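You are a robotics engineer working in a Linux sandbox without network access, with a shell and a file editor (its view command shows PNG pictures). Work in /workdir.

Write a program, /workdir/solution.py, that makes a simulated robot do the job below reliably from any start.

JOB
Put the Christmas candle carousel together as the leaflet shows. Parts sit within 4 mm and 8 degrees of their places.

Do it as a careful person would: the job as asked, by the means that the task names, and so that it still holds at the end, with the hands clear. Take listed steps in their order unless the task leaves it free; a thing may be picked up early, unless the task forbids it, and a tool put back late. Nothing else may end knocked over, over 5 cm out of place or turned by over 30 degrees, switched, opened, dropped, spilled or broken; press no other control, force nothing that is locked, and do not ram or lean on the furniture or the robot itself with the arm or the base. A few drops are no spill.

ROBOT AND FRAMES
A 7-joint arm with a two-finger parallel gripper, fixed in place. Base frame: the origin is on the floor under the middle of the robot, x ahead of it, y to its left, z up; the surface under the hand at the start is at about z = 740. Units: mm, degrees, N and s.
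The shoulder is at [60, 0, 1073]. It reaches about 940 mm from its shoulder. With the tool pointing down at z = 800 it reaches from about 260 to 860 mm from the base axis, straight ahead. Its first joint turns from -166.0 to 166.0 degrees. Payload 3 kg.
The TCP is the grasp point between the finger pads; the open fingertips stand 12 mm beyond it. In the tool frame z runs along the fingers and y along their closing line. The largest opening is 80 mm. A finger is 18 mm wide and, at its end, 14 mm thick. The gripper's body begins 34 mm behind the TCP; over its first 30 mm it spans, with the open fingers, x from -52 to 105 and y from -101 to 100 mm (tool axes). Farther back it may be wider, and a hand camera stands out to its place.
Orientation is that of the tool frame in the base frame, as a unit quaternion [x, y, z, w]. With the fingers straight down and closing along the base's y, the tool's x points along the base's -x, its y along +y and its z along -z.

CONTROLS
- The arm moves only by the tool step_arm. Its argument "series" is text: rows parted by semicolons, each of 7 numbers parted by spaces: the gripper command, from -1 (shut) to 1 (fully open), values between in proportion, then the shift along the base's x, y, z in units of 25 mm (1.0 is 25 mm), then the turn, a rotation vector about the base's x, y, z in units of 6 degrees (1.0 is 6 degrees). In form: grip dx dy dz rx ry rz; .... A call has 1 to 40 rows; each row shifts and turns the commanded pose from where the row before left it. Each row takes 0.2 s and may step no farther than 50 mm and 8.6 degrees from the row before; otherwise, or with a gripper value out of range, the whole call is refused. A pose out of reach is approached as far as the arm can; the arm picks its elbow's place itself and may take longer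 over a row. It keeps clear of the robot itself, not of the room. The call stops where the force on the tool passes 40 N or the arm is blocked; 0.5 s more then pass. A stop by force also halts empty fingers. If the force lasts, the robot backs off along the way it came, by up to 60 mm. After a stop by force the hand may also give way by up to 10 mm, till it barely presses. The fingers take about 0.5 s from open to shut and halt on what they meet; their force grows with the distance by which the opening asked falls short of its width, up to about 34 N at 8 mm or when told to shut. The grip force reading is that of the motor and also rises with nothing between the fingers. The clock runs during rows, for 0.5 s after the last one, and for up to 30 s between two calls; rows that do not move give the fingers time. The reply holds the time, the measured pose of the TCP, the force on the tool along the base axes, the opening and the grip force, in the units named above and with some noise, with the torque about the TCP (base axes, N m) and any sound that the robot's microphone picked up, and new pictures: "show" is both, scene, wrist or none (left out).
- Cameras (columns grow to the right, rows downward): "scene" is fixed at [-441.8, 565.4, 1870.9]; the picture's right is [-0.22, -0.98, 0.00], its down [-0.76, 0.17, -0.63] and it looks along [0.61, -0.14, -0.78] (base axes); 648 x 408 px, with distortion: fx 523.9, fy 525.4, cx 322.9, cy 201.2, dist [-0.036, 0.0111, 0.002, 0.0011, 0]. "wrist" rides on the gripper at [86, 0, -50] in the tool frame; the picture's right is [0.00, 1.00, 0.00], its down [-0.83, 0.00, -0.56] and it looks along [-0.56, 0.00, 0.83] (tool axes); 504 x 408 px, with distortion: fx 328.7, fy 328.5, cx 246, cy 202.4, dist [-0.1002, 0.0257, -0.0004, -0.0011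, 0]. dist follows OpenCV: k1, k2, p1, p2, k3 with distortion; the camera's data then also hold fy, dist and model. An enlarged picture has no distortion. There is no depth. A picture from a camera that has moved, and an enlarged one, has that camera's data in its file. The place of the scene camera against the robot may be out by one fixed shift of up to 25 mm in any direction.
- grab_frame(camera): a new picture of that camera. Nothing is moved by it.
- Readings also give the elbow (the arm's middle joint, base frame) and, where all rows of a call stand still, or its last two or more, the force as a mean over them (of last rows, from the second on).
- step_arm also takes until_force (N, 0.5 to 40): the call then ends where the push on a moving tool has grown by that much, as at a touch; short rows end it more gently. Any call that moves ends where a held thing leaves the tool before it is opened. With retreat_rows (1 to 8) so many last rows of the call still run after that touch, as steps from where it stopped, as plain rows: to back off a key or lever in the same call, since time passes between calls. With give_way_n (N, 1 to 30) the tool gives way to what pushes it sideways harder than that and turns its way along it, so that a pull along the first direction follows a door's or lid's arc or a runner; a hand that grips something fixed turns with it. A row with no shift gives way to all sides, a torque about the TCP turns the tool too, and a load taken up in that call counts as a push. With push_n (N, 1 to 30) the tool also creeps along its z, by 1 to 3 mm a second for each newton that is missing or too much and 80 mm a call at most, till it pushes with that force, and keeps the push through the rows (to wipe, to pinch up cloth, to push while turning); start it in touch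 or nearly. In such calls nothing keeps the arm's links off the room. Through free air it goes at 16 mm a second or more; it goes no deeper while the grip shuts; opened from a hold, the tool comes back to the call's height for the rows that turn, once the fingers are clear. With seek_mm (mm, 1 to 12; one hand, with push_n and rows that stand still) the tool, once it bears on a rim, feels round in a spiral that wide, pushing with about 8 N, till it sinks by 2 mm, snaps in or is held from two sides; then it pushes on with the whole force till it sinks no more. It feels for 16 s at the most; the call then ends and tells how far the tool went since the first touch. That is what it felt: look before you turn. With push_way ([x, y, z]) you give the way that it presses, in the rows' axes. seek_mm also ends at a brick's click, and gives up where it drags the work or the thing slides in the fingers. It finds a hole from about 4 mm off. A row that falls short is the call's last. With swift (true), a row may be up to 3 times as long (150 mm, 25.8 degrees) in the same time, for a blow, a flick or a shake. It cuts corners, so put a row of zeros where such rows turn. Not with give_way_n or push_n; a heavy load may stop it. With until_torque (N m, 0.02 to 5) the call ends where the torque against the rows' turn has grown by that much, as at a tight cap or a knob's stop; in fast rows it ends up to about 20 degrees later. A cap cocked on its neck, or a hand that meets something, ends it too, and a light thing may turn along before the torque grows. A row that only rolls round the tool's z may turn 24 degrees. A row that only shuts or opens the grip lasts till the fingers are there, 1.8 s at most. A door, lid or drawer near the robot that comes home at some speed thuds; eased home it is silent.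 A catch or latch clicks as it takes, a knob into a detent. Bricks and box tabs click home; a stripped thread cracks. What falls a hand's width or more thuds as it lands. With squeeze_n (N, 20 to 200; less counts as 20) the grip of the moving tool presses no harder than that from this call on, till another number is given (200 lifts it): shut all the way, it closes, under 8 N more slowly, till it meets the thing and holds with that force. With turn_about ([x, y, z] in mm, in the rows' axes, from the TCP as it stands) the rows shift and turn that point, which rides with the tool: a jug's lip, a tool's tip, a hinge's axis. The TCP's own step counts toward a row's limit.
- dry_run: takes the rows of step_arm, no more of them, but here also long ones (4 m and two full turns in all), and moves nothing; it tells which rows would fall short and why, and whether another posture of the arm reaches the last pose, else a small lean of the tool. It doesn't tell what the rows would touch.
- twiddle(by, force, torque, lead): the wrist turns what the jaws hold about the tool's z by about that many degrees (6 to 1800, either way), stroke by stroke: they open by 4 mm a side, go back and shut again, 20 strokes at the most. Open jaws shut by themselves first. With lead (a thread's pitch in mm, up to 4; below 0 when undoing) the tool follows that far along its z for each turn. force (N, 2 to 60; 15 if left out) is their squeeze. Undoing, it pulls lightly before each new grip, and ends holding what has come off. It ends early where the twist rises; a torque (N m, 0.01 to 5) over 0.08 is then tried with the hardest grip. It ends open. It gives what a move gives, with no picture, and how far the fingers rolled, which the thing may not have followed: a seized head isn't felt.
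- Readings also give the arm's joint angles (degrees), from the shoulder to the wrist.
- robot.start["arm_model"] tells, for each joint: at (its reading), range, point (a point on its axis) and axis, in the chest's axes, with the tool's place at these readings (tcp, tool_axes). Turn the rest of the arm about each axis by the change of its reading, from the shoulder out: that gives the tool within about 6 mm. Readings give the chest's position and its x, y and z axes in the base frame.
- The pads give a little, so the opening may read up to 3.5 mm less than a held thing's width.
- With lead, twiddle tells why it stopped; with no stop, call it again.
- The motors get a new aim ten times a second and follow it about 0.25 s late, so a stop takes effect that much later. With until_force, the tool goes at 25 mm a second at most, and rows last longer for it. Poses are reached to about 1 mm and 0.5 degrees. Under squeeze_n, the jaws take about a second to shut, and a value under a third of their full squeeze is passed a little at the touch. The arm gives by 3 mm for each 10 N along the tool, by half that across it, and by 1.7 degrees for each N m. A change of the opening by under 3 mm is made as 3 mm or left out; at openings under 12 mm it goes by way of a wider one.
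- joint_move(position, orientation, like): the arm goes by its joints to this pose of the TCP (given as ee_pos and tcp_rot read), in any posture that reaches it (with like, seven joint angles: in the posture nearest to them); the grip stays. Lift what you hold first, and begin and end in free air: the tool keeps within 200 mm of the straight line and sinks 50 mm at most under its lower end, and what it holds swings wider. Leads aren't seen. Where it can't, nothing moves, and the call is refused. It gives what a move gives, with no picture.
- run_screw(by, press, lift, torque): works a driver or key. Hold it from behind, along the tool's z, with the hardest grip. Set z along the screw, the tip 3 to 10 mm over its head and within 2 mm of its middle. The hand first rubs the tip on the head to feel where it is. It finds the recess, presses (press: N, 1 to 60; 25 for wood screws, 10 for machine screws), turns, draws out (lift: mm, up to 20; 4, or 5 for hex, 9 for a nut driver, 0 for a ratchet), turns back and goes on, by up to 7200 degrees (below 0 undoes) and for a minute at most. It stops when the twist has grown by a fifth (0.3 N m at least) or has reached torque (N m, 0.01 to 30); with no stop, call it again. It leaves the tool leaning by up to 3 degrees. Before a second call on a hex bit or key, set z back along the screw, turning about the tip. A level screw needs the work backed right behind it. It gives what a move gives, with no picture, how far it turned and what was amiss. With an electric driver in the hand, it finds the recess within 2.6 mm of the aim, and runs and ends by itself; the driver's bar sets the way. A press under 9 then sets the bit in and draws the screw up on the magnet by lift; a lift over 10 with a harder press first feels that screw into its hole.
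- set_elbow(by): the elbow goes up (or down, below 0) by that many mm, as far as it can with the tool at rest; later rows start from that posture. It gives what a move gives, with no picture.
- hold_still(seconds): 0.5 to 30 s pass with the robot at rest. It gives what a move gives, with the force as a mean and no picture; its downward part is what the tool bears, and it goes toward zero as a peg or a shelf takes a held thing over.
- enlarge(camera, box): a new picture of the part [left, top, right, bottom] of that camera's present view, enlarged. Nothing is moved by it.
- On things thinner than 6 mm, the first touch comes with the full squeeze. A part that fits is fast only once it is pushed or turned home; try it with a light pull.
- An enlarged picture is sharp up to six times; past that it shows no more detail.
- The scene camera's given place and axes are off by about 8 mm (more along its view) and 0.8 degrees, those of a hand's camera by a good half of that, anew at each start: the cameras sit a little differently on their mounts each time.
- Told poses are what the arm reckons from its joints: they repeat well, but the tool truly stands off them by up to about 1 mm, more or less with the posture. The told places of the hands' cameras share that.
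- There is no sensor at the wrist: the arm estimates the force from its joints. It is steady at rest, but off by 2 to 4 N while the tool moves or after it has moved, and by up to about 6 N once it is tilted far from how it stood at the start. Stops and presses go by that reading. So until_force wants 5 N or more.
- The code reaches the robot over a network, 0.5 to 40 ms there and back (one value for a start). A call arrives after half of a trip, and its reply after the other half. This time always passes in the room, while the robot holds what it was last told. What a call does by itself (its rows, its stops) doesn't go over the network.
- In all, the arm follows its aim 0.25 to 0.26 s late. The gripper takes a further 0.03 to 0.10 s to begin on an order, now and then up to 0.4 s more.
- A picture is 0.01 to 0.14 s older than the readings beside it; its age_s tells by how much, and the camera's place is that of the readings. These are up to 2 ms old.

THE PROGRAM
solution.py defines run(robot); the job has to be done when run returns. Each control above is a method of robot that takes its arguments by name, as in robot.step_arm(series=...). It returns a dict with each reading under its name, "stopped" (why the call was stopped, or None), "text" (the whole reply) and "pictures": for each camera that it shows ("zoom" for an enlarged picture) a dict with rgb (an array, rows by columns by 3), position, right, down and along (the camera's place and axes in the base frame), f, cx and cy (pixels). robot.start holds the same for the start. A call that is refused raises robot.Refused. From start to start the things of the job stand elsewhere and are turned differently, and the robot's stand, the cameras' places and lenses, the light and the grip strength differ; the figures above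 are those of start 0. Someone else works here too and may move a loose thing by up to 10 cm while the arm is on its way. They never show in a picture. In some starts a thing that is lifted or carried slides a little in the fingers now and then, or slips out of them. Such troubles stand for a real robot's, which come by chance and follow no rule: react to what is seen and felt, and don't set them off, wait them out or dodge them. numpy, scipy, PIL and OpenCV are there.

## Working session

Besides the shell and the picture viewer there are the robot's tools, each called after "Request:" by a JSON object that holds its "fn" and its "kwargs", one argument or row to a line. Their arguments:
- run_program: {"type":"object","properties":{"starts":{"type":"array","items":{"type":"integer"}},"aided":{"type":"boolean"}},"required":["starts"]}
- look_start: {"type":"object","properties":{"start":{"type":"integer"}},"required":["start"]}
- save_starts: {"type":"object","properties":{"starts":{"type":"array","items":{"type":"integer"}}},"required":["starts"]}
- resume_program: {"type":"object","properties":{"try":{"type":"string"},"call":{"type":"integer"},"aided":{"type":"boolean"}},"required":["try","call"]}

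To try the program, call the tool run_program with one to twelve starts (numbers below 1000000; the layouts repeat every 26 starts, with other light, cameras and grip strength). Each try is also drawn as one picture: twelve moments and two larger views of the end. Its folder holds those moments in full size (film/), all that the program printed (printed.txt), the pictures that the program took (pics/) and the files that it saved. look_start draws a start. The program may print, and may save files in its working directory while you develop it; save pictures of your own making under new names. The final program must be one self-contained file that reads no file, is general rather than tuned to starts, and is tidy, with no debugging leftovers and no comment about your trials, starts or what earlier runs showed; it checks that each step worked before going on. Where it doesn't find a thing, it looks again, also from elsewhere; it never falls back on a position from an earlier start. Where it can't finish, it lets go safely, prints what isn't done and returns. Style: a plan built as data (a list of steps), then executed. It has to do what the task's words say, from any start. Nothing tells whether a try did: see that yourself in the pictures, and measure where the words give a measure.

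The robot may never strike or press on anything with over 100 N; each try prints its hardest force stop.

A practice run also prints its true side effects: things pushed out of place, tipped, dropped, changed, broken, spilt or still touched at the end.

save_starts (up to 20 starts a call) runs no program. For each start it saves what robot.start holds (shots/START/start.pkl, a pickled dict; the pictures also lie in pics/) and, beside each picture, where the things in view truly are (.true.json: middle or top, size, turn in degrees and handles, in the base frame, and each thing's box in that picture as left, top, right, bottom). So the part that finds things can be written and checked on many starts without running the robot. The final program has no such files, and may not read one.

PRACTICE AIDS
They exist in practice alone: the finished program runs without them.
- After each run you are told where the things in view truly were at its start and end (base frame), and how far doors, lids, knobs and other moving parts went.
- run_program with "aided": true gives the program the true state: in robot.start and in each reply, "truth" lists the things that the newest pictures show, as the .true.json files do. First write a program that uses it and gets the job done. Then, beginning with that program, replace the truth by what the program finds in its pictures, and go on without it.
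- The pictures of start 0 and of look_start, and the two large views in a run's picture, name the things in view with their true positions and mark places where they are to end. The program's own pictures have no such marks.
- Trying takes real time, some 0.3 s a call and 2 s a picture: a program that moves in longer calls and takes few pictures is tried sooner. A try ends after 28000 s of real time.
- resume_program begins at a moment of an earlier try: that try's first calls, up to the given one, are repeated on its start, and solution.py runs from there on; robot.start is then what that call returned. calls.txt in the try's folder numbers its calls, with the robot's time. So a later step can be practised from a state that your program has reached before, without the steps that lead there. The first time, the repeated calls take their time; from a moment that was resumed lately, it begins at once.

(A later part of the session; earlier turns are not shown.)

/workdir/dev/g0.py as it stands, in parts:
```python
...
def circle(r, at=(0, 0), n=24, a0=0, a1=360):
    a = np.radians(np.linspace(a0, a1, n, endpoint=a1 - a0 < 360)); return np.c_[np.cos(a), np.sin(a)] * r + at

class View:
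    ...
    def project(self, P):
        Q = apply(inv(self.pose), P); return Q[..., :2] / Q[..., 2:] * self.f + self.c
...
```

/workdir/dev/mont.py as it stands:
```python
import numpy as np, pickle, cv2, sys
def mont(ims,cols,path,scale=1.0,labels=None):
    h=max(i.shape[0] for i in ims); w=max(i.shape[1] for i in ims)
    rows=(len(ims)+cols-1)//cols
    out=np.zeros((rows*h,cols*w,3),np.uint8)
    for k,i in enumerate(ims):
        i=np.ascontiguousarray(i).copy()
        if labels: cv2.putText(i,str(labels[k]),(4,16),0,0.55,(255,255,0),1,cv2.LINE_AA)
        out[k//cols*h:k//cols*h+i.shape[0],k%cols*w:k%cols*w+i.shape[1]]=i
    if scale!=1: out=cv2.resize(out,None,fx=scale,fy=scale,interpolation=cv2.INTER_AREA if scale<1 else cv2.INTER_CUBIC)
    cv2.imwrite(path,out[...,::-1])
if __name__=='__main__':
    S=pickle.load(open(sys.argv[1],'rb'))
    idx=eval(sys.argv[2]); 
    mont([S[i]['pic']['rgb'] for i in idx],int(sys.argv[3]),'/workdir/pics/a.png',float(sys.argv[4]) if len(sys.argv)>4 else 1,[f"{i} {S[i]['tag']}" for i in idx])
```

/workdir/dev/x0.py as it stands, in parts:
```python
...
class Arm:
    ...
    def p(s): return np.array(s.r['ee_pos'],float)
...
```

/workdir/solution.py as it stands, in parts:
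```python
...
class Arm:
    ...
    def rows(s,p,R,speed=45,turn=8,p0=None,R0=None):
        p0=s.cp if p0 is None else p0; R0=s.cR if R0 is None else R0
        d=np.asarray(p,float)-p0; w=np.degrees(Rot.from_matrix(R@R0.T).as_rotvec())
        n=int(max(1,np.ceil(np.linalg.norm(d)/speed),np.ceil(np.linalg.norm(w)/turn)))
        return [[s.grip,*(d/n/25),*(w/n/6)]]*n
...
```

Request:
{"fn": "resume_program", "kwargs": {
  "try": "runs/012_start1",
  "call": 253,
  "aided": true
}}

```text
start 1: the program ran to its end; ended at 327 s after 50 calls; force stops 4, the hardest at 52 N; side effects: none; picture: runs/013_start1/film.png
truly, at the start (base frame, mm): carousel base middle [478.0, -5.0, 768.0], turned -12.0 degrees; carousel turntable middle [611.0, 246.0, 813.0], turned 14.0 degrees; wooden tree middle [486.0, 465.0, 769.0], turned 29.0 degrees; wooden tree middle [738.0, 408.0, 769.0], turned 79.0 degrees; wooden snowman middle [319.0, 45.0, 764.0], turned -54.0 degrees; carousel post middle [451.0, 362.0, 811.0], turned -106.0 degrees; carousel candle middle [421.0, 255.0, 781.0], turned -106.0 degrees; carousel post middle [436.0, 309.0, 811.0], turned -106.0 degrees; carousel candle middle [406.0, 203.0, 781.0], turned -106.0 degrees; carousel bridge middle [303.0, 290.0, 746.0], turned 109.0 degrees; fan hub middle [387.0, -366.0, 762.0], turned 177.0 degrees; fan vane middle [332.0, -199.0, 752.0], turned 162.0 degrees; fan vane middle [678.0, 116.0, 752.0], turned 43.0 degrees; fan vane middle [559.0, -224.0, 751.0], turned 55.0 degrees; fan vane middle [356.0, -453.0, 751.0], turned -158.0 degrees; fan vane middle [620.0, -320.0, 752.0], turned -4.0 degrees
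truly, at the end (base frame, mm): carousel base middle [478.0, -5.0, 768.0], turned -12.0 degrees; carousel turntable middle [478.0, -5.0, 837.0], turned -11.0 degrees; wooden tree middle [445.0, 2.0, 801.0], turned -175.0 degrees; wooden tree middle [489.0, -37.0, 801.0], turned 147.0 degrees; wooden snowman middle [500.0, 21.0, 796.0], turned -43.0 degrees; carousel post middle [550.0, -20.0, 813.0], turned -71.0 degrees; carousel candle middle [421.0, 255.0, 781.0], turned -103.0 degrees; carousel post middle [406.0, 11.0, 813.0], turned -52.0 degrees; carousel candle middle [461.0, -81.0, 799.0], turned -64.0 degrees; carousel bridge middle [478.0, -4.0, 857.0], turned -12.0 degrees; fan hub middle [478.0, -4.0, 908.0], turned 167.0 degrees; fan vane middle [332.0, -199.0, 752.0], turned 162.0 degrees; fan vane middle [679.0, 116.0, 751.0], turned 43.0 degrees; fan vane middle [641.0, 83.0, 752.0], turned 178.0 degrees; fan vane middle [356.0, -453.0, 751.0], turned -158.0 degrees; fan vane middle [536.0, -18.0, 903.0], turned -13.0 degrees
off [1.5 3.3 4.7] 2.1 [-62.7, 30.8, 15.7, 127.1, -84.5, 25.3, 32.2]
at ([472.0, -403.0, 758.0], -4.0, 28)
9.0 ([472.0, -402.0, 759.0], -3.0, 27) [-2.4, 3.5, 12.8]
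off [-1.5 -4.1 -4.2] 2.2 [-61.7, 24.4, 15.6, 129.8, -82.0, 28.0, 31.3]
9.0 ([469.0, -410.0, 800.0], -4.0, 31) [ 470.2 -408.   804. ]
hover ([534.0, -17.0, 924.0], -12.0, 1) [535.1 -16.8 927.5] ([478.0, -5.0, 907.0], 168.0, 0)
in [0.3 0.1 8.9] ([534.0, -17.0, 910.0], -12.0, 1) ([477.0, -5.0, 908.0], 168.0, 1)
open ([536.0, -17.0, 902.0], -12.0, 5) ([478.0, -5.0, 908.0], 168.0, 2)
end ([536.0, -17.0, 902.0], -12.0, 5) ([478.0, -5.0, 908.0], 168.0, 2) [535.1 -16.8 905.5]
at ([471.0, -299.0, 758.0], 3.0, 28)
9.9 ([473.0, -295.0, 761.0], 2.0, 18) [-0.6, 1.4, 5.2]
9.2 ([475.0, -300.0, 751.0], -90.0, 0) [ 470.3 -293.4  806.2]
hover ([519.0, 40.0, 929.0], 48.0, 7) [517.   38.9 927.5] ([478.0, -5.0, 908.0], 168.0, 2)
STOP stopped in row 7: the force on the tool changed by
off [1.  0.1 7. ] 0.1 [34.4, -8.4, -33.4, 148.5, -7.3, 38.8, -40.9]
in [ 1.   0.1 16. ] ([520.0, 40.0, 923.0], 48.0, 7) ([479.0, -4.0, 908.0], 167.0, 2)
open ([536.0, -18.0, 903.0], -13.0, 5) ([478.0, -4.0, 908.0], 167.0, 2)
end ([536.0, -18.0, 903.0], -13.0, 5) ([478.0, -4.0, 908.0], 167.0, 2) [517.   38.9 905.5]
```

```bash
cd /workdir; head -5 runs/013_start1/printed.txt; python3 dev/mont.py runs/013_start1/shots.pkl "[0,1,2,3,5,7,9,11,12,13,14,16,18,20,22]" 5 0.7
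```

```text
off [1.5 3.3 4.7] 2.1 [-62.7, 30.8, 15.7, 127.1, -84.5, 25.3, 32.2]
at ([472.0, -403.0, 758.0], -4.0, 28)
9.0 ([472.0, -402.0, 759.0], -3.0, 27) [-2.4, 3.5, 12.8]
off [-1.5 -4.1 -4.2] 2.2 [-61.7, 24.4, 15.6, 129.8, -82.0, 28.0, 31.3]
9.0 ([469.0, -410.0, 800.0], -4.0, 31) [ 470.2 -408.   804. ]
```

View /workdir/pics/a.png

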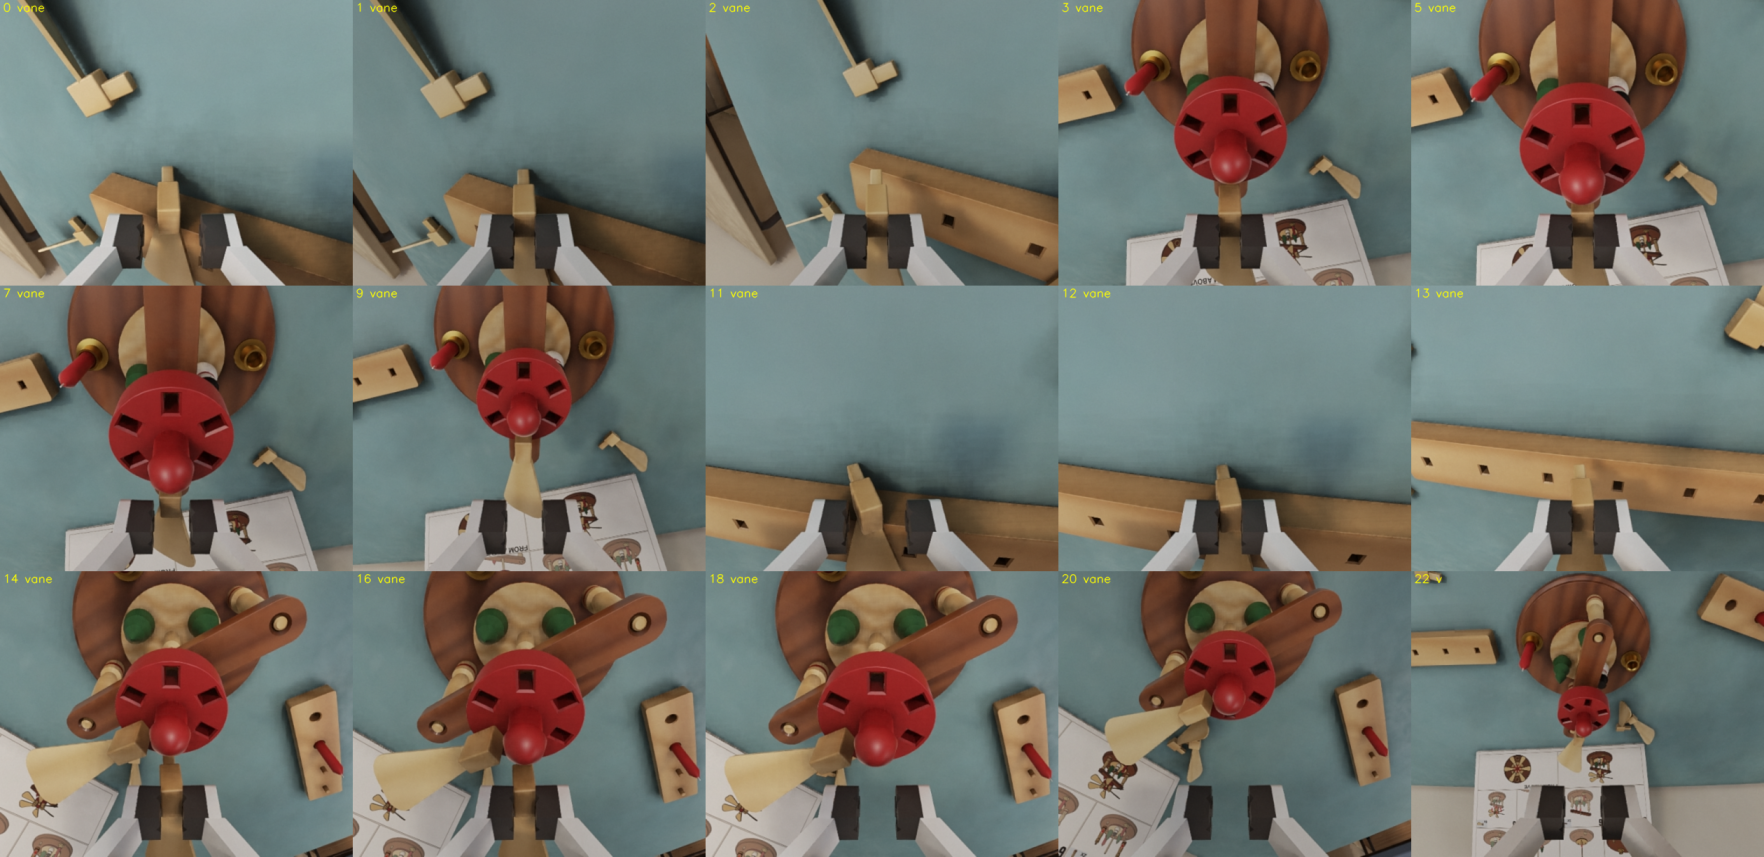

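```bash
cd /workdir
cat > dev/lay.py <<'EOF'
import pickle, json, numpy as np, cv2
from g0 import *
from mont import mont
ims=[]
for i in range(26):
    d=pickle.load(open(f'/workdir/shots/{i}/start.pkl','rb')); v=View(d['pictures']['scene'])
    s=5; xs,ys=np.meshgrid(np.arange(-500,1400,s),np.arange(-950,1250,s),indexing='ij')
    uv=v.project(np.dstack([xs,ys,xs*0+740.])).astype(np.float32); im=cv2.remap(v.rgb,uv[...,0],uv[...,1],cv2.INTER_LINEAR)
    px=lambda p:(int((p[1]+950)/s),int((p[0]+500)/s))
    T=json.load(open(f'/workdir/shots/{i}/pics/000_scene.true.json'))['things']
    for t in T: cv2.circle(im,px(t['centre']),2,(255,0,255),-1)
    cv2.circle(im,px((0,0)),4,(255,255,0),-1); cv2.circle(im,px(d['ee_pos']),4,(0,0,255),-1); cv2.circle(im,px(v.told[:3,3]),4,(0,255,0),-1); cv2.circle(im,px((60,0)),880//s,(255,255,0),1)
    ims.append(im[::-1,::-1]); a=np.degrees([np.arctan2(t['centre'][1],t['centre'][0]-60) for t in T]); 
    print(i,np.round(d['ee_pos']),round(np.degrees(np.arctan2(d['ee_pos'][1],d['ee_pos'][0]-60))),a.min().round(),a.max().round(),end=' | ')
mont(ims,6,'/workdir/pics/a.png',.7,list(range(26)))
m=d['arm_model']; print({k:np.round(m[k],2).tolist() for k in m})
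EOF
cd dev; python3 lay.py
```

```text
0 [ 500.  180. 1019.] 22 0.0 85.0 | 1 [ 394.  303. 1070.] 42 -57.0 50.0 | 2 [ 101.  501. 1068.] 85 8.0 86.0 | 3 [ -36.  379. 1043.] 104 4.0 85.0 | 4 [   6.  421. 1092.] 97 -7.0 84.0 | 5 [ 202.  385. 1022.] 70 -5.0 78.0 | 6 [ 431.  269. 1077.] 36 -5.0 92.0 | 7 [ 234.  447. 1073.] 69 10.0 86.0 | 8 [ 382.  293. 1059.] 42 9.0 88.0 | 9 [ 480.   -3. 1081.] 0 -5.0 81.0 | 10 [ 389.  290. 1023.] 41 5.0 74.0 | 11 [ 360.  429. 1060.] 55 4.0 87.0 | 12 [  88.  407. 1006.] 86 -5.0 72.0 | 13 [ 239.  389. 1062.] 65 0.0 83.0 | 14 [ 362.  321. 1017.] 47 7.0 91.0 | 15 [ 302.  407. 1037.] 59 1.0 86.0 | 16 [ 410.  162. 1009.] 25 3.0 79.0 | 17 [ 376.  415. 1026.] 53 -6.0 77.0 | 18 [ 318.  460. 1089.] 61 -7.0 75.0 | 19 [ 401.   96. 1057.] 16 18.0 86.0 | 20 [ 365.  330. 1052.] 47 1.0 85.0 | 21 [ 484.  162. 1018.] 21 8.0 95.0 | 22 [ -6. 450. 996.] 98 9.0 94.0 | 23 [ 434.  312. 1030.] 40 -5.0 80.0 | 24 [468. 127. 999.] 17 -40.0 48.0 | 25 [ 221.  302. 1025.] 62 4.0 87.0 | Traceback (most recent call last):
  File "/workdir/dev/lay.py", line 16, in <module>
    m=d['arm_model']; print({k:np.round(m[k],2).tolist() for k in m})
                               ~~~~~~~~^^^^^^^^
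    return _wrapfunc(a, 'round', decimals=decimals, out=out)
    return _wrapit(obj, method, *args, **kwds)
    result = getattr(arr, method)(*args, **kwds)
numpy._core._exceptions._UFuncOutputCastingError: Cannot cast ufunc 'multiply' output from dtype('float64') to dtype('bool') with casting rule 'same_kind'
```

View /workdir/pics/a.png

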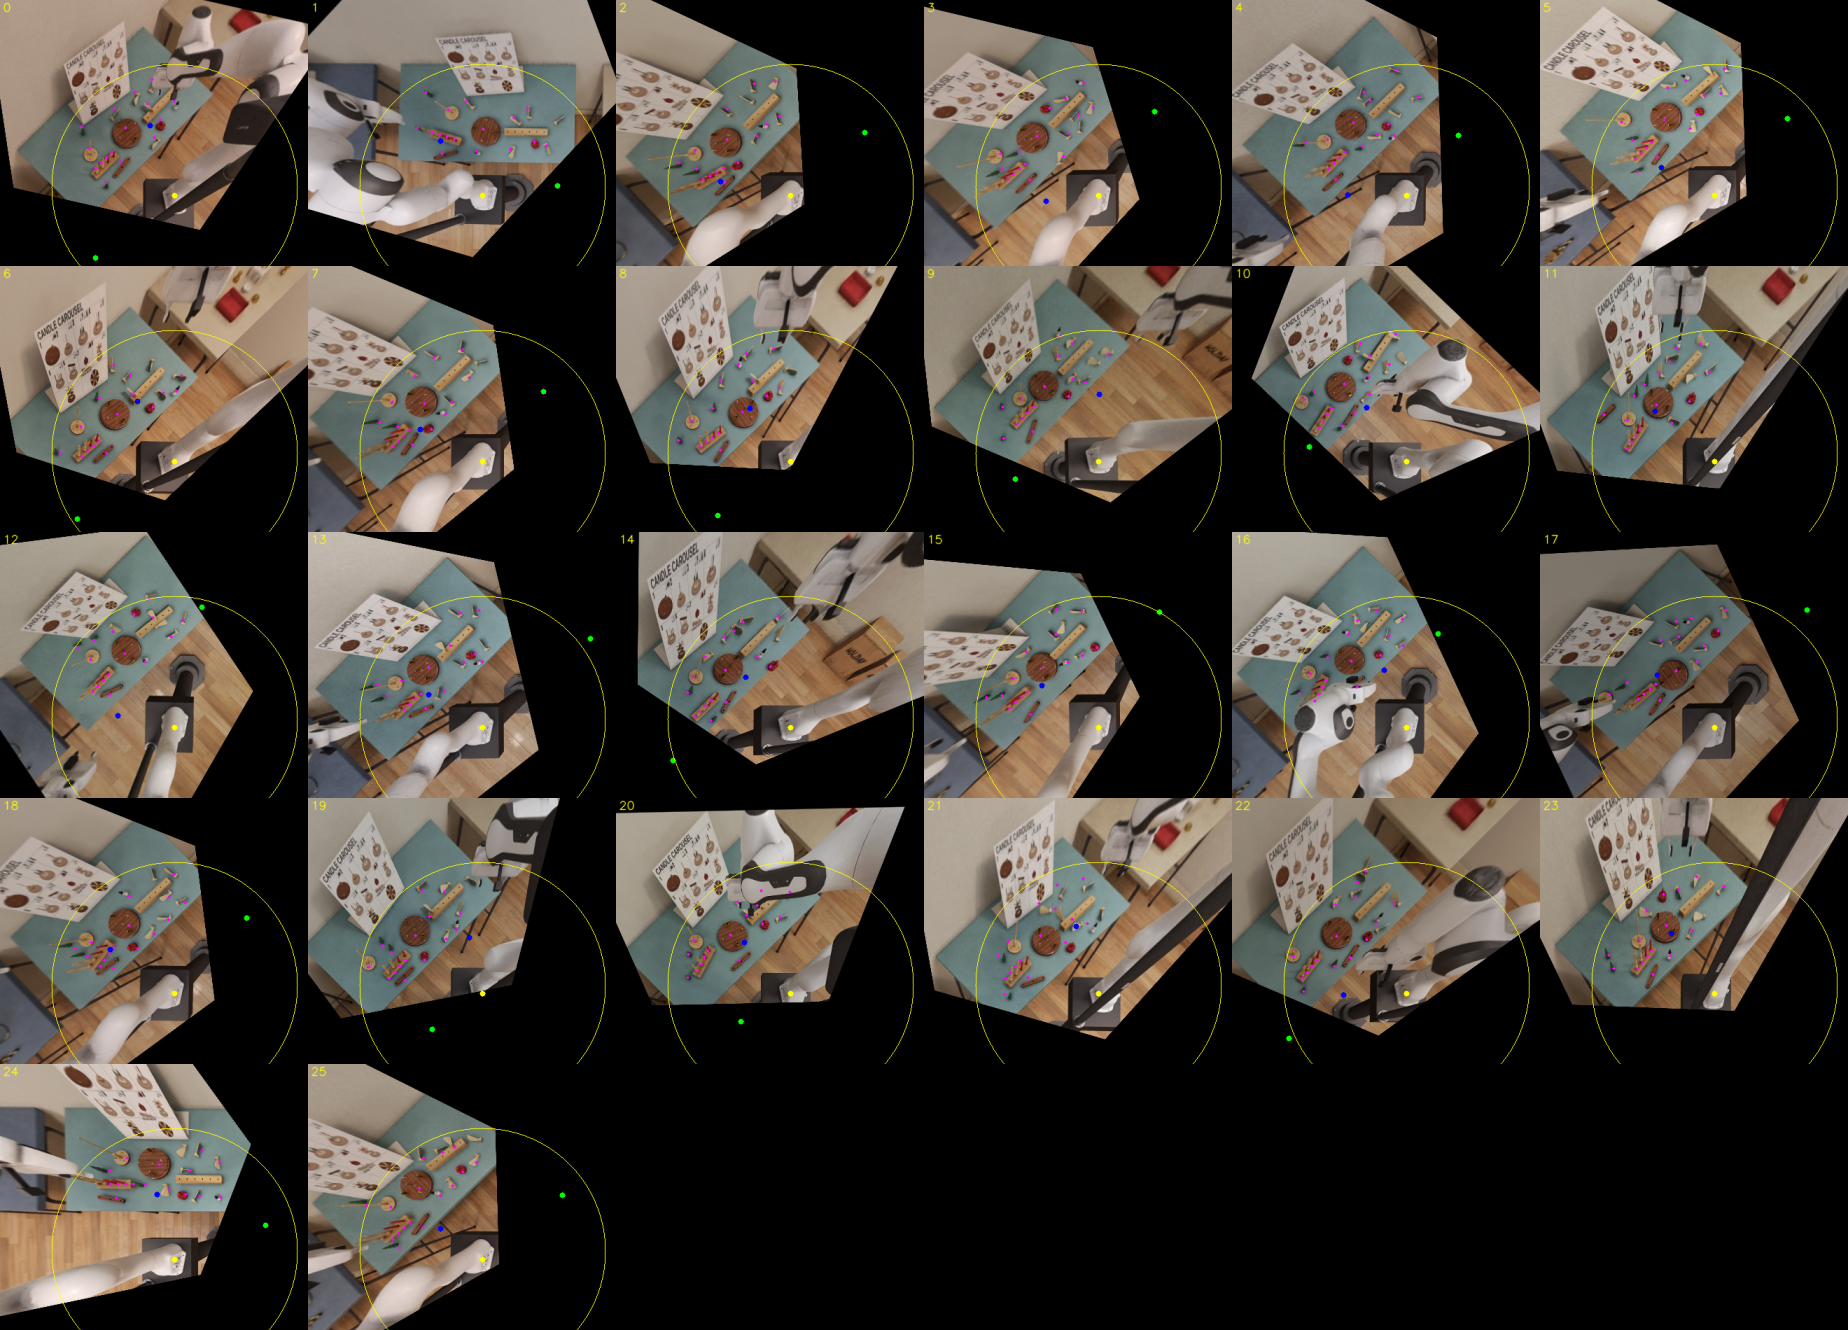

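```bash
cd /workdir; python3 - <<'EOF'
import pickle,numpy as np
d=pickle.load(open('shots/1/start.pkl','rb')); m=d['arm_model']; print(m); print([k for k in d]); print({k:(v if k!='rgb' else v.shape) for k,v in d['pictures']['wrist'].items()})
EOF
ls runs/013_start1/pics | head -4; cat runs/013_start1/pics/$(ls runs/013_start1/pics | head -1); du -sh runs/*; df -h /workdir | tail -1
```

```text
{'at': [40.86, -16.35, 1.32, 136.61, 0.39, 59.78, 41.94], 'range': [[-164.0, 164.0], [-99.0, 99.0], [-164.0, 164.0], [6.0, 174.0], [-164.0, 164.0], [-33.0, 179.0], [-209.0, 119.0]], 'point': [[60.0, 0.0, 0.0], [60.0, 0.0, 0.0], [-7.3, -58.2, 303.2], [51.3, -5.0, 326.4], [328.7, 244.8, 204.2], [328.7, 244.8, 204.2], [394.1, 303.5, 97.1]], 'axis': [[0.0, 0.0, 1.0], [-0.6542, 0.7563, 0.0], [-0.2129, -0.1841, 0.9596], [-0.6708, 0.7416, -0.0065], [0.6427, 0.577, -0.504], [-0.6683, 0.7439, -0.0006], [-0.0002, -0.0009, -1.0]], 'slides': [False, False, False, False, False, False, False], 'tcp': [394.1, 303.5, -2.9], 'tool_axes': [[-1.0, 0.0001, 0.0002], [0.0001, 1.0, -0.0009], [-0.0002, -0.0009, -1.0]]}
['stopped', 'text', 'clock', 'ee_pos', 'tcp_rot', 'ft_force', 'torque', 'opening', 'grasp_force', 'joint angles', 'elbow', 'chest position', 'chest axes', 'pictures', 'arm_model']
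{'position': array([ 307.8,  303.7, 1119.9]), 'right': array([ 2.2e-03,  1.0e+00, -1.0e-04]), 'down': array([ 0.8269, -0.0017,  0.5624]), 'along': array([ 0.5624, -0.0013, -0.8269]), 'f': 328.7, 'cx': 246.0, 'cy': 202.4, 'fy': 328.5, 'dist': array([-0.1002,  0.0257, -0.0004, -0.0011,  0.    ]), 'model': 'radial', 'age_s': 0.05, 'rgb': (408, 504, 3)}
292_wrist.json
292_wrist.png
299_wrist.json
299_wrist.png
{"position": [333.6, -4.1, 1103.7], "right": [0.0049, 1.0, 0.0015], "down": [0.8152, -0.0049, 0.5792], "along": [0.5792, -0.0016, -0.8152], "f": 328.7, "cx": 246.0, "cy": 202.4, "fy": 328.5, "dist": [-0.1002, 0.0257, -0.0004, -0.0011, 0], "model": "radial", "age_s": 0.021}8.5M	runs/003_start0
19M	runs/004_start1
36M	runs/005_start1
27M	runs/006_start1
13M	runs/007_start1
5.0M	runs/008_start0
13M	runs/009_start1
20M	runs/010_start1
7.5M	runs/011_start1
29M	runs/012_start1
24M	runs/013_start1
/dev/vda        252G  1.7G   80G   3% /
```

```bash
cd /workdir; python3 -c "
import pickle;print({k:round(v,2) for k,v in pickle.load(open('dev/cal1.pkl','rb')).items()})"
cat > dev/p0_head.py <<'EOF'
"""Puts the Christmas candle carousel together in the order of its leaflet.

Lengths are in mm and angles in degrees; a pose is a 4 x 4 matrix in the robot's base frame.
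"""
from collections import namedtuple
from itertools import product

import cv2
import numpy as np
from scipy.spatial import cKDTree
from scipy.spatial.transform import Rotation

TABLE = 740.0
X, Y, Z = np.eye(3)
EYE = np.eye(4)


class Trouble(Exception):
    """A move or a check did not turn out as planned."""


# ---------------------------------------------------------------- poses

def unit(v):
    return v / np.maximum(np.linalg.norm(v, axis=-1, keepdims=True), 1e-9)


def frame(position=(0, 0, 0), axes=np.eye(3)):
    pose = np.eye(4)
    pose[:3, :3], pose[:3, 3] = axes, position
    return pose


def shift(x=0., y=0., z=0.):
    return frame((x, y, z))


def turn(axis, degrees):
    return frame(axes=Rotation.from_rotvec(axis * degrees, degrees=True).as_matrix())


def twist(v):
    """The pose for a shift v[:3] and a rotation vector v[3:6]."""
    return frame(v[:3], Rotation.from_rotvec(v[3:6], degrees=True).as_matrix())


def inverse(pose):
    return frame(-pose[:3, :3].T @ pose[:3, 3], pose[:3, :3].T)


def apply(pose, points):
    return np.asarray(points, float) @ pose[:3, :3].T + pose[:3, 3]


def rotation_between(a, b):
    return Rotation.from_matrix(b[:3, :3] @ a[:3, :3].T).as_rotvec(degrees=True)


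def angle_between(a, b):
    return np.linalg.norm(rotation_between(a, b))


def distance(a, b):
    return np.linalg.norm(a[:3, 3] - b[:3, 3])


def bearing(v):
    return np.degrees(np.arctan2(v[1], v[0]))


def lean(pose):
    """The angle between a pose's z axis and the vertical."""
    return np.degrees(np.arccos(np.clip(pose[2, 2], -1, 1)))


def on_table(x, y, yaw=0.):
    return shift(x, y, TABLE) @ turn(Z, yaw)


EOF
cat > dev/p1_shapes.py <<'EOF'
# ---------------------------------------------------------------- shapes

def circle(radius, centre=(0, 0), start=0, end=360):
    count = int(np.clip(9 * np.sqrt(radius), 16, 96) * (end - start) / 360)
    angles = np.radians(np.linspace(start, end, count, endpoint=end - start < 360))
    return radius * np.c_[np.cos(angles), np.sin(angles)] + centre


def rectangle(x0, x1, y0, y1):
    return np.array([(x0, y0), (x1, y0), (x1, y1), (x0, y1)], float)


class Solid:
    """A stack of convex rings: sampled edges for fitting and convex pieces for covering."""

    def __init__(self, rings, pose=EYE):
        rings = apply(pose, rings)
        up, count = pose[:3, 2], rings.shape[1]
        along, rise = np.roll(rings, -1, 1) - rings, np.diff(rings, axis=0)
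        sides = unit(np.cross(along[:-1], rise))
        faces = np.concatenate([np.tile(-up, (1, count, 1)), sides, np.tile(up, (1, count, 1))])
        if len(rings) == 1:
            faces[0] = up
        start, run, one, other = (np.vstack([a.reshape(-1, 3), b.reshape(-1, 3)]) for a, b in (
            (rings, rings[:-1]), (along, rise),
            (faces[:-1], sides), (faces[1:], np.roll(sides, 1, 1))))
        bend = (one * other).sum(1)
        crease = (bend < .8) | (bend > .99999) & (np.arange(len(bend)) < rings.size // 3)
        convex = (np.cross(one, other) * run).sum(1) * np.where(
            np.arange(len(bend)) < rings.size // 3, -1, -1) > 0
        pieces = np.ceil(np.linalg.norm(run, axis=1) / 1.5).astype(int)
        edge = np.repeat(np.arange(len(run)), pieces)
        share = (np.arange(len(edge)) - (np.cumsum(pieces) - pieces)[edge] + .5) / pieces[edge]
        self.edges = np.c_[start[edge] + run[edge] * share[:, None], unit(run)[edge], one[edge], other[edge],
                           crease[edge], convex[edge], (np.linalg.norm(run, axis=1) / np.maximum(pieces, 1))[edge]]
        self.pieces = []
        for low, high, side in zip(rings, rings[1:], sides):
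            if (high[0] - low[0]) @ up > .3:
                planes = np.r_[np.c_[side, (side * low).sum(1)], [[*up, high[0] @ up], [*-up, -low[0] @ up]]]
                self.pieces.append((np.vstack([low, high]), planes))
        rim = self.edges[np.isclose(self.edges[:, :3] @ up, rings[-1, 0] @ up), :3]
        middle = rim.mean(0)
        steps = np.linspace(0, 1, int(np.linalg.norm(rim - middle, axis=1).max() / 4) + 2)
        self.lid = (middle + steps[:, None, None] * (rim - middle)).reshape(-1, 3)


def lathe(profile, x=0., y=0.):
    outline = circle(max(r for r, _ in profile))
    outline /= np.hypot(*outline[0])
    return Solid([np.c_[outline * r, np.full(len(outline), z)] for r, z in profile], shift(x, y))


def prism(outline, *levels, pose=EYE):
    """An outline drawn up between two levels; with one level, a mark such as a hole's rim."""
    return Solid([np.c_[outline, np.full(len(outline), z)] for z in levels], pose)


class Shape:
    """Several solids that move as one."""

    def __init__(self, *solids):
        self.edges = np.vstack([solid.edges for solid in solids])
        self.pieces = [piece for solid in solids for piece in solid.pieces]
        self.corners = np.vstack([corners for corners, _ in self.pieces])
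        self.size = np.ptp(self.corners, axis=0).max()
        self.middle = (self.corners.min(0) + self.corners.max(0)) / 2
        skin = np.vstack([self.corners, self.edges[:, :3]] + [solid.lid for solid in solids])
        cells = np.floor(skin / max(3, self.size / 50)).astype(int)
        self.cloud = skin[np.unique(cells, axis=0, return_index=True)[1]]

    def contour(self, eye, spacing):
        """Points and directions of the outline and the creases that face the eye."""
        edges = self.edges
        sight = eye - edges[:, :3]
        one, other = (sight * edges[:, 6:9]).sum(1) > 0, (sight * edges[:, 9:12]).sum(1) > 0
        edges = edges[(one ^ other) & (edges[:, 13] > 0) | one & other & (edges[:, 12] > 0)]
        edges = edges[np.unique(np.cumsum(edges[:, 14]) // spacing, return_index=True)[1]]
        return edges[:, :3], edges[:, 3:6]

    def hides(self, points, eye):
        """Which of the points lie behind this shape, seen from the eye."""
        hidden = np.zeros(len(points), bool)
        rays = unit(points - eye)
        for corners, planes in self.pieces:
            centre = corners.mean(0)
            radius = np.linalg.norm(corners - centre, axis=1).max()
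            near = ~hidden & (((centre - eye) ** 2).sum() - (rays @ (centre - eye)) ** 2 < radius ** 2)
            if near.any():
                slope = (points[near] - eye) @ planes[:, :3].T
                cut = (planes[:, 3] - .15 - planes[:, :3] @ eye) / np.where(slope == 0, 1e-9, slope)
                hidden[near] = np.where(slope < 0, cut, 0).max(1) < np.where(slope < 0, 1, np.minimum(cut, 1)).min(1)
        return hidden


def ball(radius, height, start, end):
    angles = np.radians(np.linspace(start, end, 5))
    return list(zip(radius * np.cos(angles), height + radius * np.sin(angles)))


BLADE = [(11, 5.3), (68.9, 18.9), (75, 17.85), (79.5, 14.2), (82, 8.6)]
BLADE_PITCH = 28.

BASE = Shape(
    lathe([(104.6, 0), (104.6, 12), (99.8, 14), (98.8, 14), (98.8, 20)]),
    lathe([(10.2, 20), (10.2, 22), (2.5, 22), (2.5, 55.5), (1.5, 56.5)]),
    *(lathe([(4.2, 20), (4.2, 35), (3, 36.2)], x=x) for x in (-74, 74)),
    *(lathe([(16, 20), (16, 22.3), (10.5, 23), (10.5, 38)], y=y) for y in (-78, 78)),
    *(prism(circle(8.6, (0, y)), 38) for y in (-78, 78)))
TURNTABLE = Shape(
    lathe([(50, 0), (50, 1.2), (50, 6.5), (50, 8), (8, 8), (8, 40), (4, 43), (4, 145.8), (2.8, 147)]),
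    *(lathe([(3, 8), (3, 17), (2, 18)], *apply(turn(Z, a), (34, 0, 0))[:2]) for a in (60, 180, 300)))
TREE = Shape(lathe([(10, 0), (10, 10), (14.5, 10), (7.5, 27), (12, 27), (4.4, 43), (8, 43), (1, 58)]))
SNOWMAN = Shape(lathe([*ball(13.2, 10, -49, 45), (9.5, 21), *ball(9.7, 27.3, -18, 45),
                       (10.5, 35), (10.5, 37), (6.4, 37), (7, 49)]))
CANDLE = Shape(lathe([(7, 0), (7, 60), (1.3, 68)]))
POST = Shape(lathe([(11, 0), (11, 8), (11, 13), (11, 20), (7.3, 24), (9.3, 35.5), (8.9, 52), (7.05, 71),
                    (9.5, 76), (9.5, 90.5), (4, 90.5), (4, 102.8), (2.8, 104)]))
BRIDGE = Shape(
    prism(np.vstack([circle(14, (76, 0), -90, 90), circle(14, (-76, 0), 90, 270)]), 0, 12),
    *(prism(circle(r, (x, 0)), 12) for x, r in ((-74, 6.7), (0, 7.5), (74, 6.7))))
HUB = Shape(
    lathe([(29, 0), (29, 18), (8, 18), (8, 30), (9.5, 34), (8.2, 39.5), (2, 44.5)]),
    *(prism(rectangle(15.25, 26.75, -4.25, 4.25), 18, pose=turn(Z, a)) for a in range(0, 360, 60)))
VANE = Shape(
    prism(rectangle(-7, 11, -4.7, 4.7), 0, 18),
    prism(rectangle(-4.4, 4.4, -2.75, 2.75), -14, 0),
    prism([(x, -y) for x, y in BLADE] + BLADE[::-1], -1.2, 1.2, pose=shift(z=10) @ turn(X, BLADE_PITCH)))
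VANE_RACK = Shape(prism(rectangle(-155, 155, -25, 25), 0, 22))
POST_RACK = Shape(prism(rectangle(-115, 115, -30, 30), 0, 18))
LEAFLET = Shape(prism(rectangle(-210, 210, 0, 297), -2, 0, pose=shift(z=5) @ turn(X, 60)))


EOF
cat > dev/p3_arm.py <<'EOF'
# ---------------------------------------------------------------- the arm

DOWN = frame(axes=np.diag([-1., 1., -1.]))


class Arm:
    """Kinematics and moves; `aim` is the pose that the tool was last told to take."""

    def __init__(self, robot):
        self.robot, self.now = robot, robot.start
        model = robot.start['arm_model']
        chest = frame(robot.start['chest position'], np.transpose(robot.start['chest axes']))
        self.zero, self.limits = np.array(model['at']), np.array(model['range']).T
        self.points, self.axes = apply(chest, model['point']), unit(model['axis'] @ chest[:3, :3].T)
        self.home = chest @ frame(model['tcp'], Rotation.from_matrix(np.transpose(model['tool_axes'])).as_matrix())
        self.shoulder = self.points[0]
        self.aim, self.jaws = self.pose, self.opening

    @property
    def pose(self):
        return frame(self.now['ee_pos'], Rotation.from_quat(self.now['tcp_rot']).as_matrix())

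    @property
    def opening(self):
        return self.now['opening']

    @property
    def joints(self):
        return np.array(self.now['joint angles'], float)

    def forward(self, joints):
        """Tool poses, and the points and axes of the joints, for rows of joint angles."""
        link = np.tile(EYE, (len(joints), 1, 1))
        points, axes = np.zeros((2, len(joints), 7, 3))
        for j, (point, axis) in enumerate(zip(self.points, self.axes)):
            points[:, j], axes[:, j] = link[:, :3, :3] @ point + link[:, :3, 3], link[:, :3, :3] @ axis
            step = np.tile(EYE, (len(joints), 1, 1))
            step[:, :3, :3] = Rotation.from_rotvec(
                np.outer(joints[:, j] - self.zero[j], axis), degrees=True).as_matrix()
            step[:, :3, 3] = point - step[:, :3, :3] @ point
            link = link @ step
        return link @ self.home, points, axes

    def solve(self, poses, seed=None):
        """Elbow-up joint angles for the poses, and whether each pose is reached."""
        poses = np.array(poses)
        low, high = self.limits + [[3], [-3]]
        joints = np.tile([0., 20, 0, 115, 0, 45, 0], (len(poses), 1))
        joints[:, 0] = bearing((poses[:, :3, 3] - 200 * poses[:, :3, 2] - self.shoulder).T)
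        roll = joints[:, 0] - bearing(np.cross(poses[:, :3, 1], Z).T)
        joints[:, 6] = (roll - (low[6] + high[6]) / 2 + 180) % 360 + (low[6] + high[6]) / 2 - 180
        if seed is not None:
            joints[:] = seed
        for _ in range(40):
            tool, points, axes = self.forward(joints)
            turned = Rotation.from_matrix(poses[:, :3, :3] @ tool[:, :3, :3].transpose(0, 2, 1)).as_rotvec()
            error = np.c_[poses[:, :3, 3] - tool[:, :3, 3], 200 * turned]
            reached = np.abs(error).max(1) < .3
            if reached.all():
                break
            slopes = np.concatenate([np.cross(axes, tool[:, None, :3, 3] - points), 200 * axes], 2)
            slopes[:, 2] = 0
            step = np.degrees(np.linalg.solve(slopes @ slopes.transpose(0, 2, 1) + 100 * np.eye(7),
                                              slopes @ error[..., None])[..., 0])
            joints = np.clip(joints + step / np.maximum(1, np.abs(step).max(1, keepdims=True) / 20), low, high)
        return joints, reached

    def strain(self, joints):
        """How near the joints are to their limits and to a stretched wrist."""
        room = np.minimum(joints - self.limits[0], self.limits[1] - joints)
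        return ((np.maximum(0, 1 - room / 30) ** 2).sum(1) * 4 + np.maximum(0, 1 - joints[:, 5] / 15)
                + np.abs(joints[:, 4]) / 120 + np.abs(joints[:, 6]) / 300)

    def balls(self, joints):
        """Centres and radii of balls that enclose the wrist and the forearm."""
        _, points, axes = self.forward(joints)
        elbow, wrist, flange = points[:, 3], points[:, 5], points[:, 6]
        centres = [wrist, wrist + 75 * axes[:, 5], wrist - 75 * axes[:, 5], flange - 107 * axes[:, 6],
                   (2 * wrist + elbow) / 3, elbow]
        return np.stack(centres, 1), np.array([62, 60, 60, 75, 95, 110])

    def send(self, rows, **options):
        grip = np.clip(self.jaws / 40 - 1, -1, 1)
        for first in range(0, len(rows), 40):
            series = '; '.join(' '.join(f'{value:.4f}' for value in (grip, *row)) for row in rows[first:first + 40])
            self.now = self.robot.step_arm(series=series, **options)
            if self.now['stopped']:
                return False
        return True

    def line(self, pose, speed=150., **options):
        """Goes straight to the pose; tells whether it got there without a stop."""
        way, turned = pose[:3, 3] - self.aim[:3, 3], rotation_between(self.aim, pose)
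        count = int(max(np.linalg.norm(way) / (.2 * speed), np.linalg.norm(turned) / 7)) + 1
        free = self.send([np.r_[way / 25, turned / 6] / count] * count, **options)
        if free:
            self.aim = pose
        else:
            gone = unit(way) * ((self.pose[:3, 3] - self.aim[:3, 3]) @ unit(way))
            self.aim = shift(*gone) @ self.aim
        if distance(self.aim, self.pose) > 4 or angle_between(self.aim, self.pose) > 2:
            self.aim, free = self.pose, False
        return free

    def swing(self, pose, joints):
        """Goes to the pose by the joints."""
        try:
            self.now = self.robot.joint_move(
                position=pose[:3, 3].tolist(), orientation=Rotation.from_matrix(pose[:3, :3]).as_quat().tolist(),
                like=joints.tolist())
        except self.robot.Refused:
            return False
        arrived = not self.now['stopped'] and distance(pose, self.pose) < 4
        self.aim = pose if arrived else self.pose
        return arrived

    def grip(self, opening, **options):
        self.jaws = opening
        self.send([np.zeros(6)], **options)

    def picture(self, camera='wrist'):
        self.now = self.robot.hold_still(seconds=.5)
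        return self.robot.grab_frame(camera=camera)['pictures'][camera]


EOF
cat > dev/t.py <<'EOF'
import pickle
MOUNT=frame((86.35,0,-49.9),np.c_[Y,-np.cos(np.radians(34.2))*X-np.sin(np.radians(34.2))*Z,-np.sin(np.radians(34.2))*X+np.cos(np.radians(34.2))*Z])
def viewpoint(target,heading,slant,reach):
    return shift(*target)@turn(Z,heading)@turn(Y,-slant)@frame((0,0,reach),np.c_[Y,X,-Z])@inverse(MOUNT)
def run(robot):
    arm=Arm(robot); S=[]; truth=robot.start['truth']
    pic=robot.start['pictures']['scene']; rgb=cv2.blur(pic['rgb'],(5,5)).astype(float)+4
    m=(rgb[...,1]/rgb[...,0]>1.03)&(rgb[...,2]/rgb[...,1]<1.1)&(rgb[...,1]>40)
    n,lab,st,_=cv2.connectedComponentsWithStats(m.astype(np.uint8)); v,u=np.nonzero(lab==1+st[1:,4].argmax())
    d=np.outer((u-pic['cx'])/pic['f'],pic['right'])+np.outer((v-pic['cy'])/pic['f'],pic['down'])+pic['along']
    P=pic['position']+d*((TABLE-pic['position'][2])/d[:,2:]); c,sz,a=cv2.minAreaRect(P[:,:2].astype(np.float32)); b=bearing(np.array(c)-arm.shoulder[:2])
    out=[]
    def go(T,tag):
        q,ok=arm.solve([T])
        if not ok[0]: out.append('noik '+tag); return
        while abs(q[0,0]-arm.joints[0])>70:
            qq=(q[0]+arm.joints)/2
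            if not arm.swing(arm.forward(qq[None])[0][0],qq): break
        if not arm.swing(T,q[0]): out.append('refused '+tag); return
        if np.abs(q[0]-arm.joints).max()>3: out.append(f'dq {tag} {np.round(q[0]-arm.joints)}')
        S.append(dict(tag=tag,pic=arm.picture(),pose=arm.pose,opening=arm.opening,joints=arm.joints,aim=T))
    arm.line(shift(z=max(0,1090-arm.aim[2,3]))@arm.aim)
    ring=[(a,430,8,440) for a in (60,30,0,-30,-60)]+[(a,720,22,460) for a in (-42,-14,14,42)]
    for a,r,sl,dist in ring:
        go(viewpoint(apply(shift(60,0,TABLE)@turn(Z,b+a),(r,0,0)),b+a,sl,dist),'survey')
    B=[t for t in truth if t['name']=='carousel base'][0]['centre']; h=bearing(np.array(B)-arm.shoulder)
    for a,sl,dist in ((0,34,330),(-100,34,330),(-100,10,260),(0,10,260),(150,10,260),(150,34,330),(0,50,420)):
        go(viewpoint([B[0],B[1],765],h+a,sl,dist),'cal')
    print(round(b),out)
    pickle.dump(dict(S=S,truth=truth+robot.grab_frame(camera='scene')['truth'],start={k:v for k,v in robot.start.items()}),open('shots.pkl','wb'))
EOF
cd dev; cat p0_head.py p1_shapes.py p3_arm.py t.py > ../solution.py; cd ..; python3 - <<'EOF'
import pickle,time
t=time.time(); exec(open('solution.py').read()); print(time.time()-t)
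class R: start=pickle.load(open('shots/1/start.pkl','rb'))
A=Arm(R); np.set_printoptions(precision=1,suppress=True)
P=[viewpoint(apply(shift(60,0,TABLE),(r,0,0)),0,sl,d) for r,sl,d in ((430,8,440),(720,22,460))]+[viewpoint([x,0,765],a,sl,dist) for x in (480,715) for a,sl,dist in ((0,34,330),(-100,34,330),(-100,10,260),(0,10,260),(150,10,260),(150,34,330),(0,50,420))]
t=time.time(); q,ok=A.solve(P); print(time.time()-t)
for p,a,b in zip(P,q,ok): print(p[:3,3],p[:3,2],a,b)
for n in 'BASE TURNTABLE TREE SNOWMAN POST VANE VANE_RACK LEAFLET'.split(): s=globals()[n]; print(n,len(s.edges),len(s.cloud),len(s.pieces),s.edges[:,13].mean())
EOF
```

```text
{'x': np.float64(477.79), 'y': np.float64(-4.58), 'yaw': np.float64(-12.1), 'R': np.float64(104.55), 'R1': np.float64(98.78), 'h0': np.float64(11.99), 'h1': np.float64(13.65), 'h': np.float64(19.9), 'wr': np.float64(10.15), 'wh': np.float64(1.89), 'pr': np.float64(2.51), 'ph': np.float64(55.95), 'gr': np.float64(4.19), 'gh': np.float64(36.21), 'gx': 74, 'fr': np.float64(15.96), 'fh': np.float64(2.31), 'f2': np.float64(3.36), 'cr': np.float64(10.48), 'ci': np.float64(8.6), 'cj': np.float64(7.44), 'cd': np.float64(1.43), 'cb': np.float64(23.06), 'ch': np.float64(38.2), 'cy': 78, 'c0': np.float64(0.17), 'c1': np.float64(-1.35), 'c2': np.float64(-4.29), 'c3': np.float64(-0.14), 'c4': np.float64(0.09), 'c5': np.float64(0.0)}
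0.3543984889984131
0.012514829635620117
[ 484.2    0.  1092.8] [-0.4  0.  -0.9] [  0.   -5.5   0.  119.1  -0.   92.6  -0. ] True
[ 681.5    0.  1099.5] [-0.2  0.  -1. ] [ 0.  20.4  0.  84.7 -0.  87.1 -0. ] True
[381.6   0.  988.4] [-0.  0. -1.] [  0.  -34.8   0.  164.8  -0.   50.1  -0. ] True
[497.1  96.9 988.4] [ 0.  0. -1.] [ 12.5 -10.5   0.  143.8   0.2  46.6 112.3] True
[477.7 -13.  940.1] [ 0.1  0.4 -0.9] [ -8.1  -8.6   0.  150.7  36.7  43.2  63.5] True
[493.2   0.  940.1] [-0.4  0.  -0.9] [  0.    5.    0.  130.4  -0.   68.8  -0. ] True
[468.6   6.6 940.1] [ 0.4 -0.2 -0.9] [  -2.3  -14.9    0.   162.8  -47.3   15.  -108.1] True
[565.2 -49.2 988.4] [ 0. -0. -1.] [  -5.5   -0.8    0.   132.7   -0.1   47.9 -155.4] True
[ 254.9    0.  1010.5] [ 0.3  0.  -1. ] [ -0.  -96.    0.  171.    0.   78.9  -0. ] False
[616.6   0.  988.4] [-0.  0. -1.] [  0.    7.1   0.  122.4  -0.   50.7  -0. ] True
[732.1  96.9 988.4] [ 0.  0. -1.] [  8.2  27.1   0.   93.    0.2  59.8 108.1] True
[712.7 -13.  940.1] [ 0.1  0.4 -0.9] [ -6.2  26.2   0.  103.5  30.8  52.9  74.4] True
[728.2   0.  940.1] [-0.4  0.  -0.9] [ 0.  46.4  0.  65.4 -0.  92.4 -0. ] True
[703.6   6.6 940.1] [ 0.4 -0.2 -0.9] [   0.7   19.1    0.   119.7  -32.    23.3 -121.8] True
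[800.2 -49.2 988.4] [ 0. -0. -1.] [  -3.8   40.     0.    71.9   -0.1   67.9 -153.7] True
[ 489.9    0.  1010.5] [ 0.3  0.  -1. ] [  0.  -22.    0.  156.7  -0.   29.5  -0. ] True
BASE 7328 2928 16 0.8640829694323144
TURNTABLE 10061 1770 13 0.761554517443594
TREE 2229 505 4 0.7931807985643786
SNOWMAN 2336 500 13 0.8767123287671232
POST 3016 753 11 0.875
VANE 480 433 3 1.0
VANE_RACK 1024 636 1 1.0
LEAFLET 1920 2368 1 1.0
```

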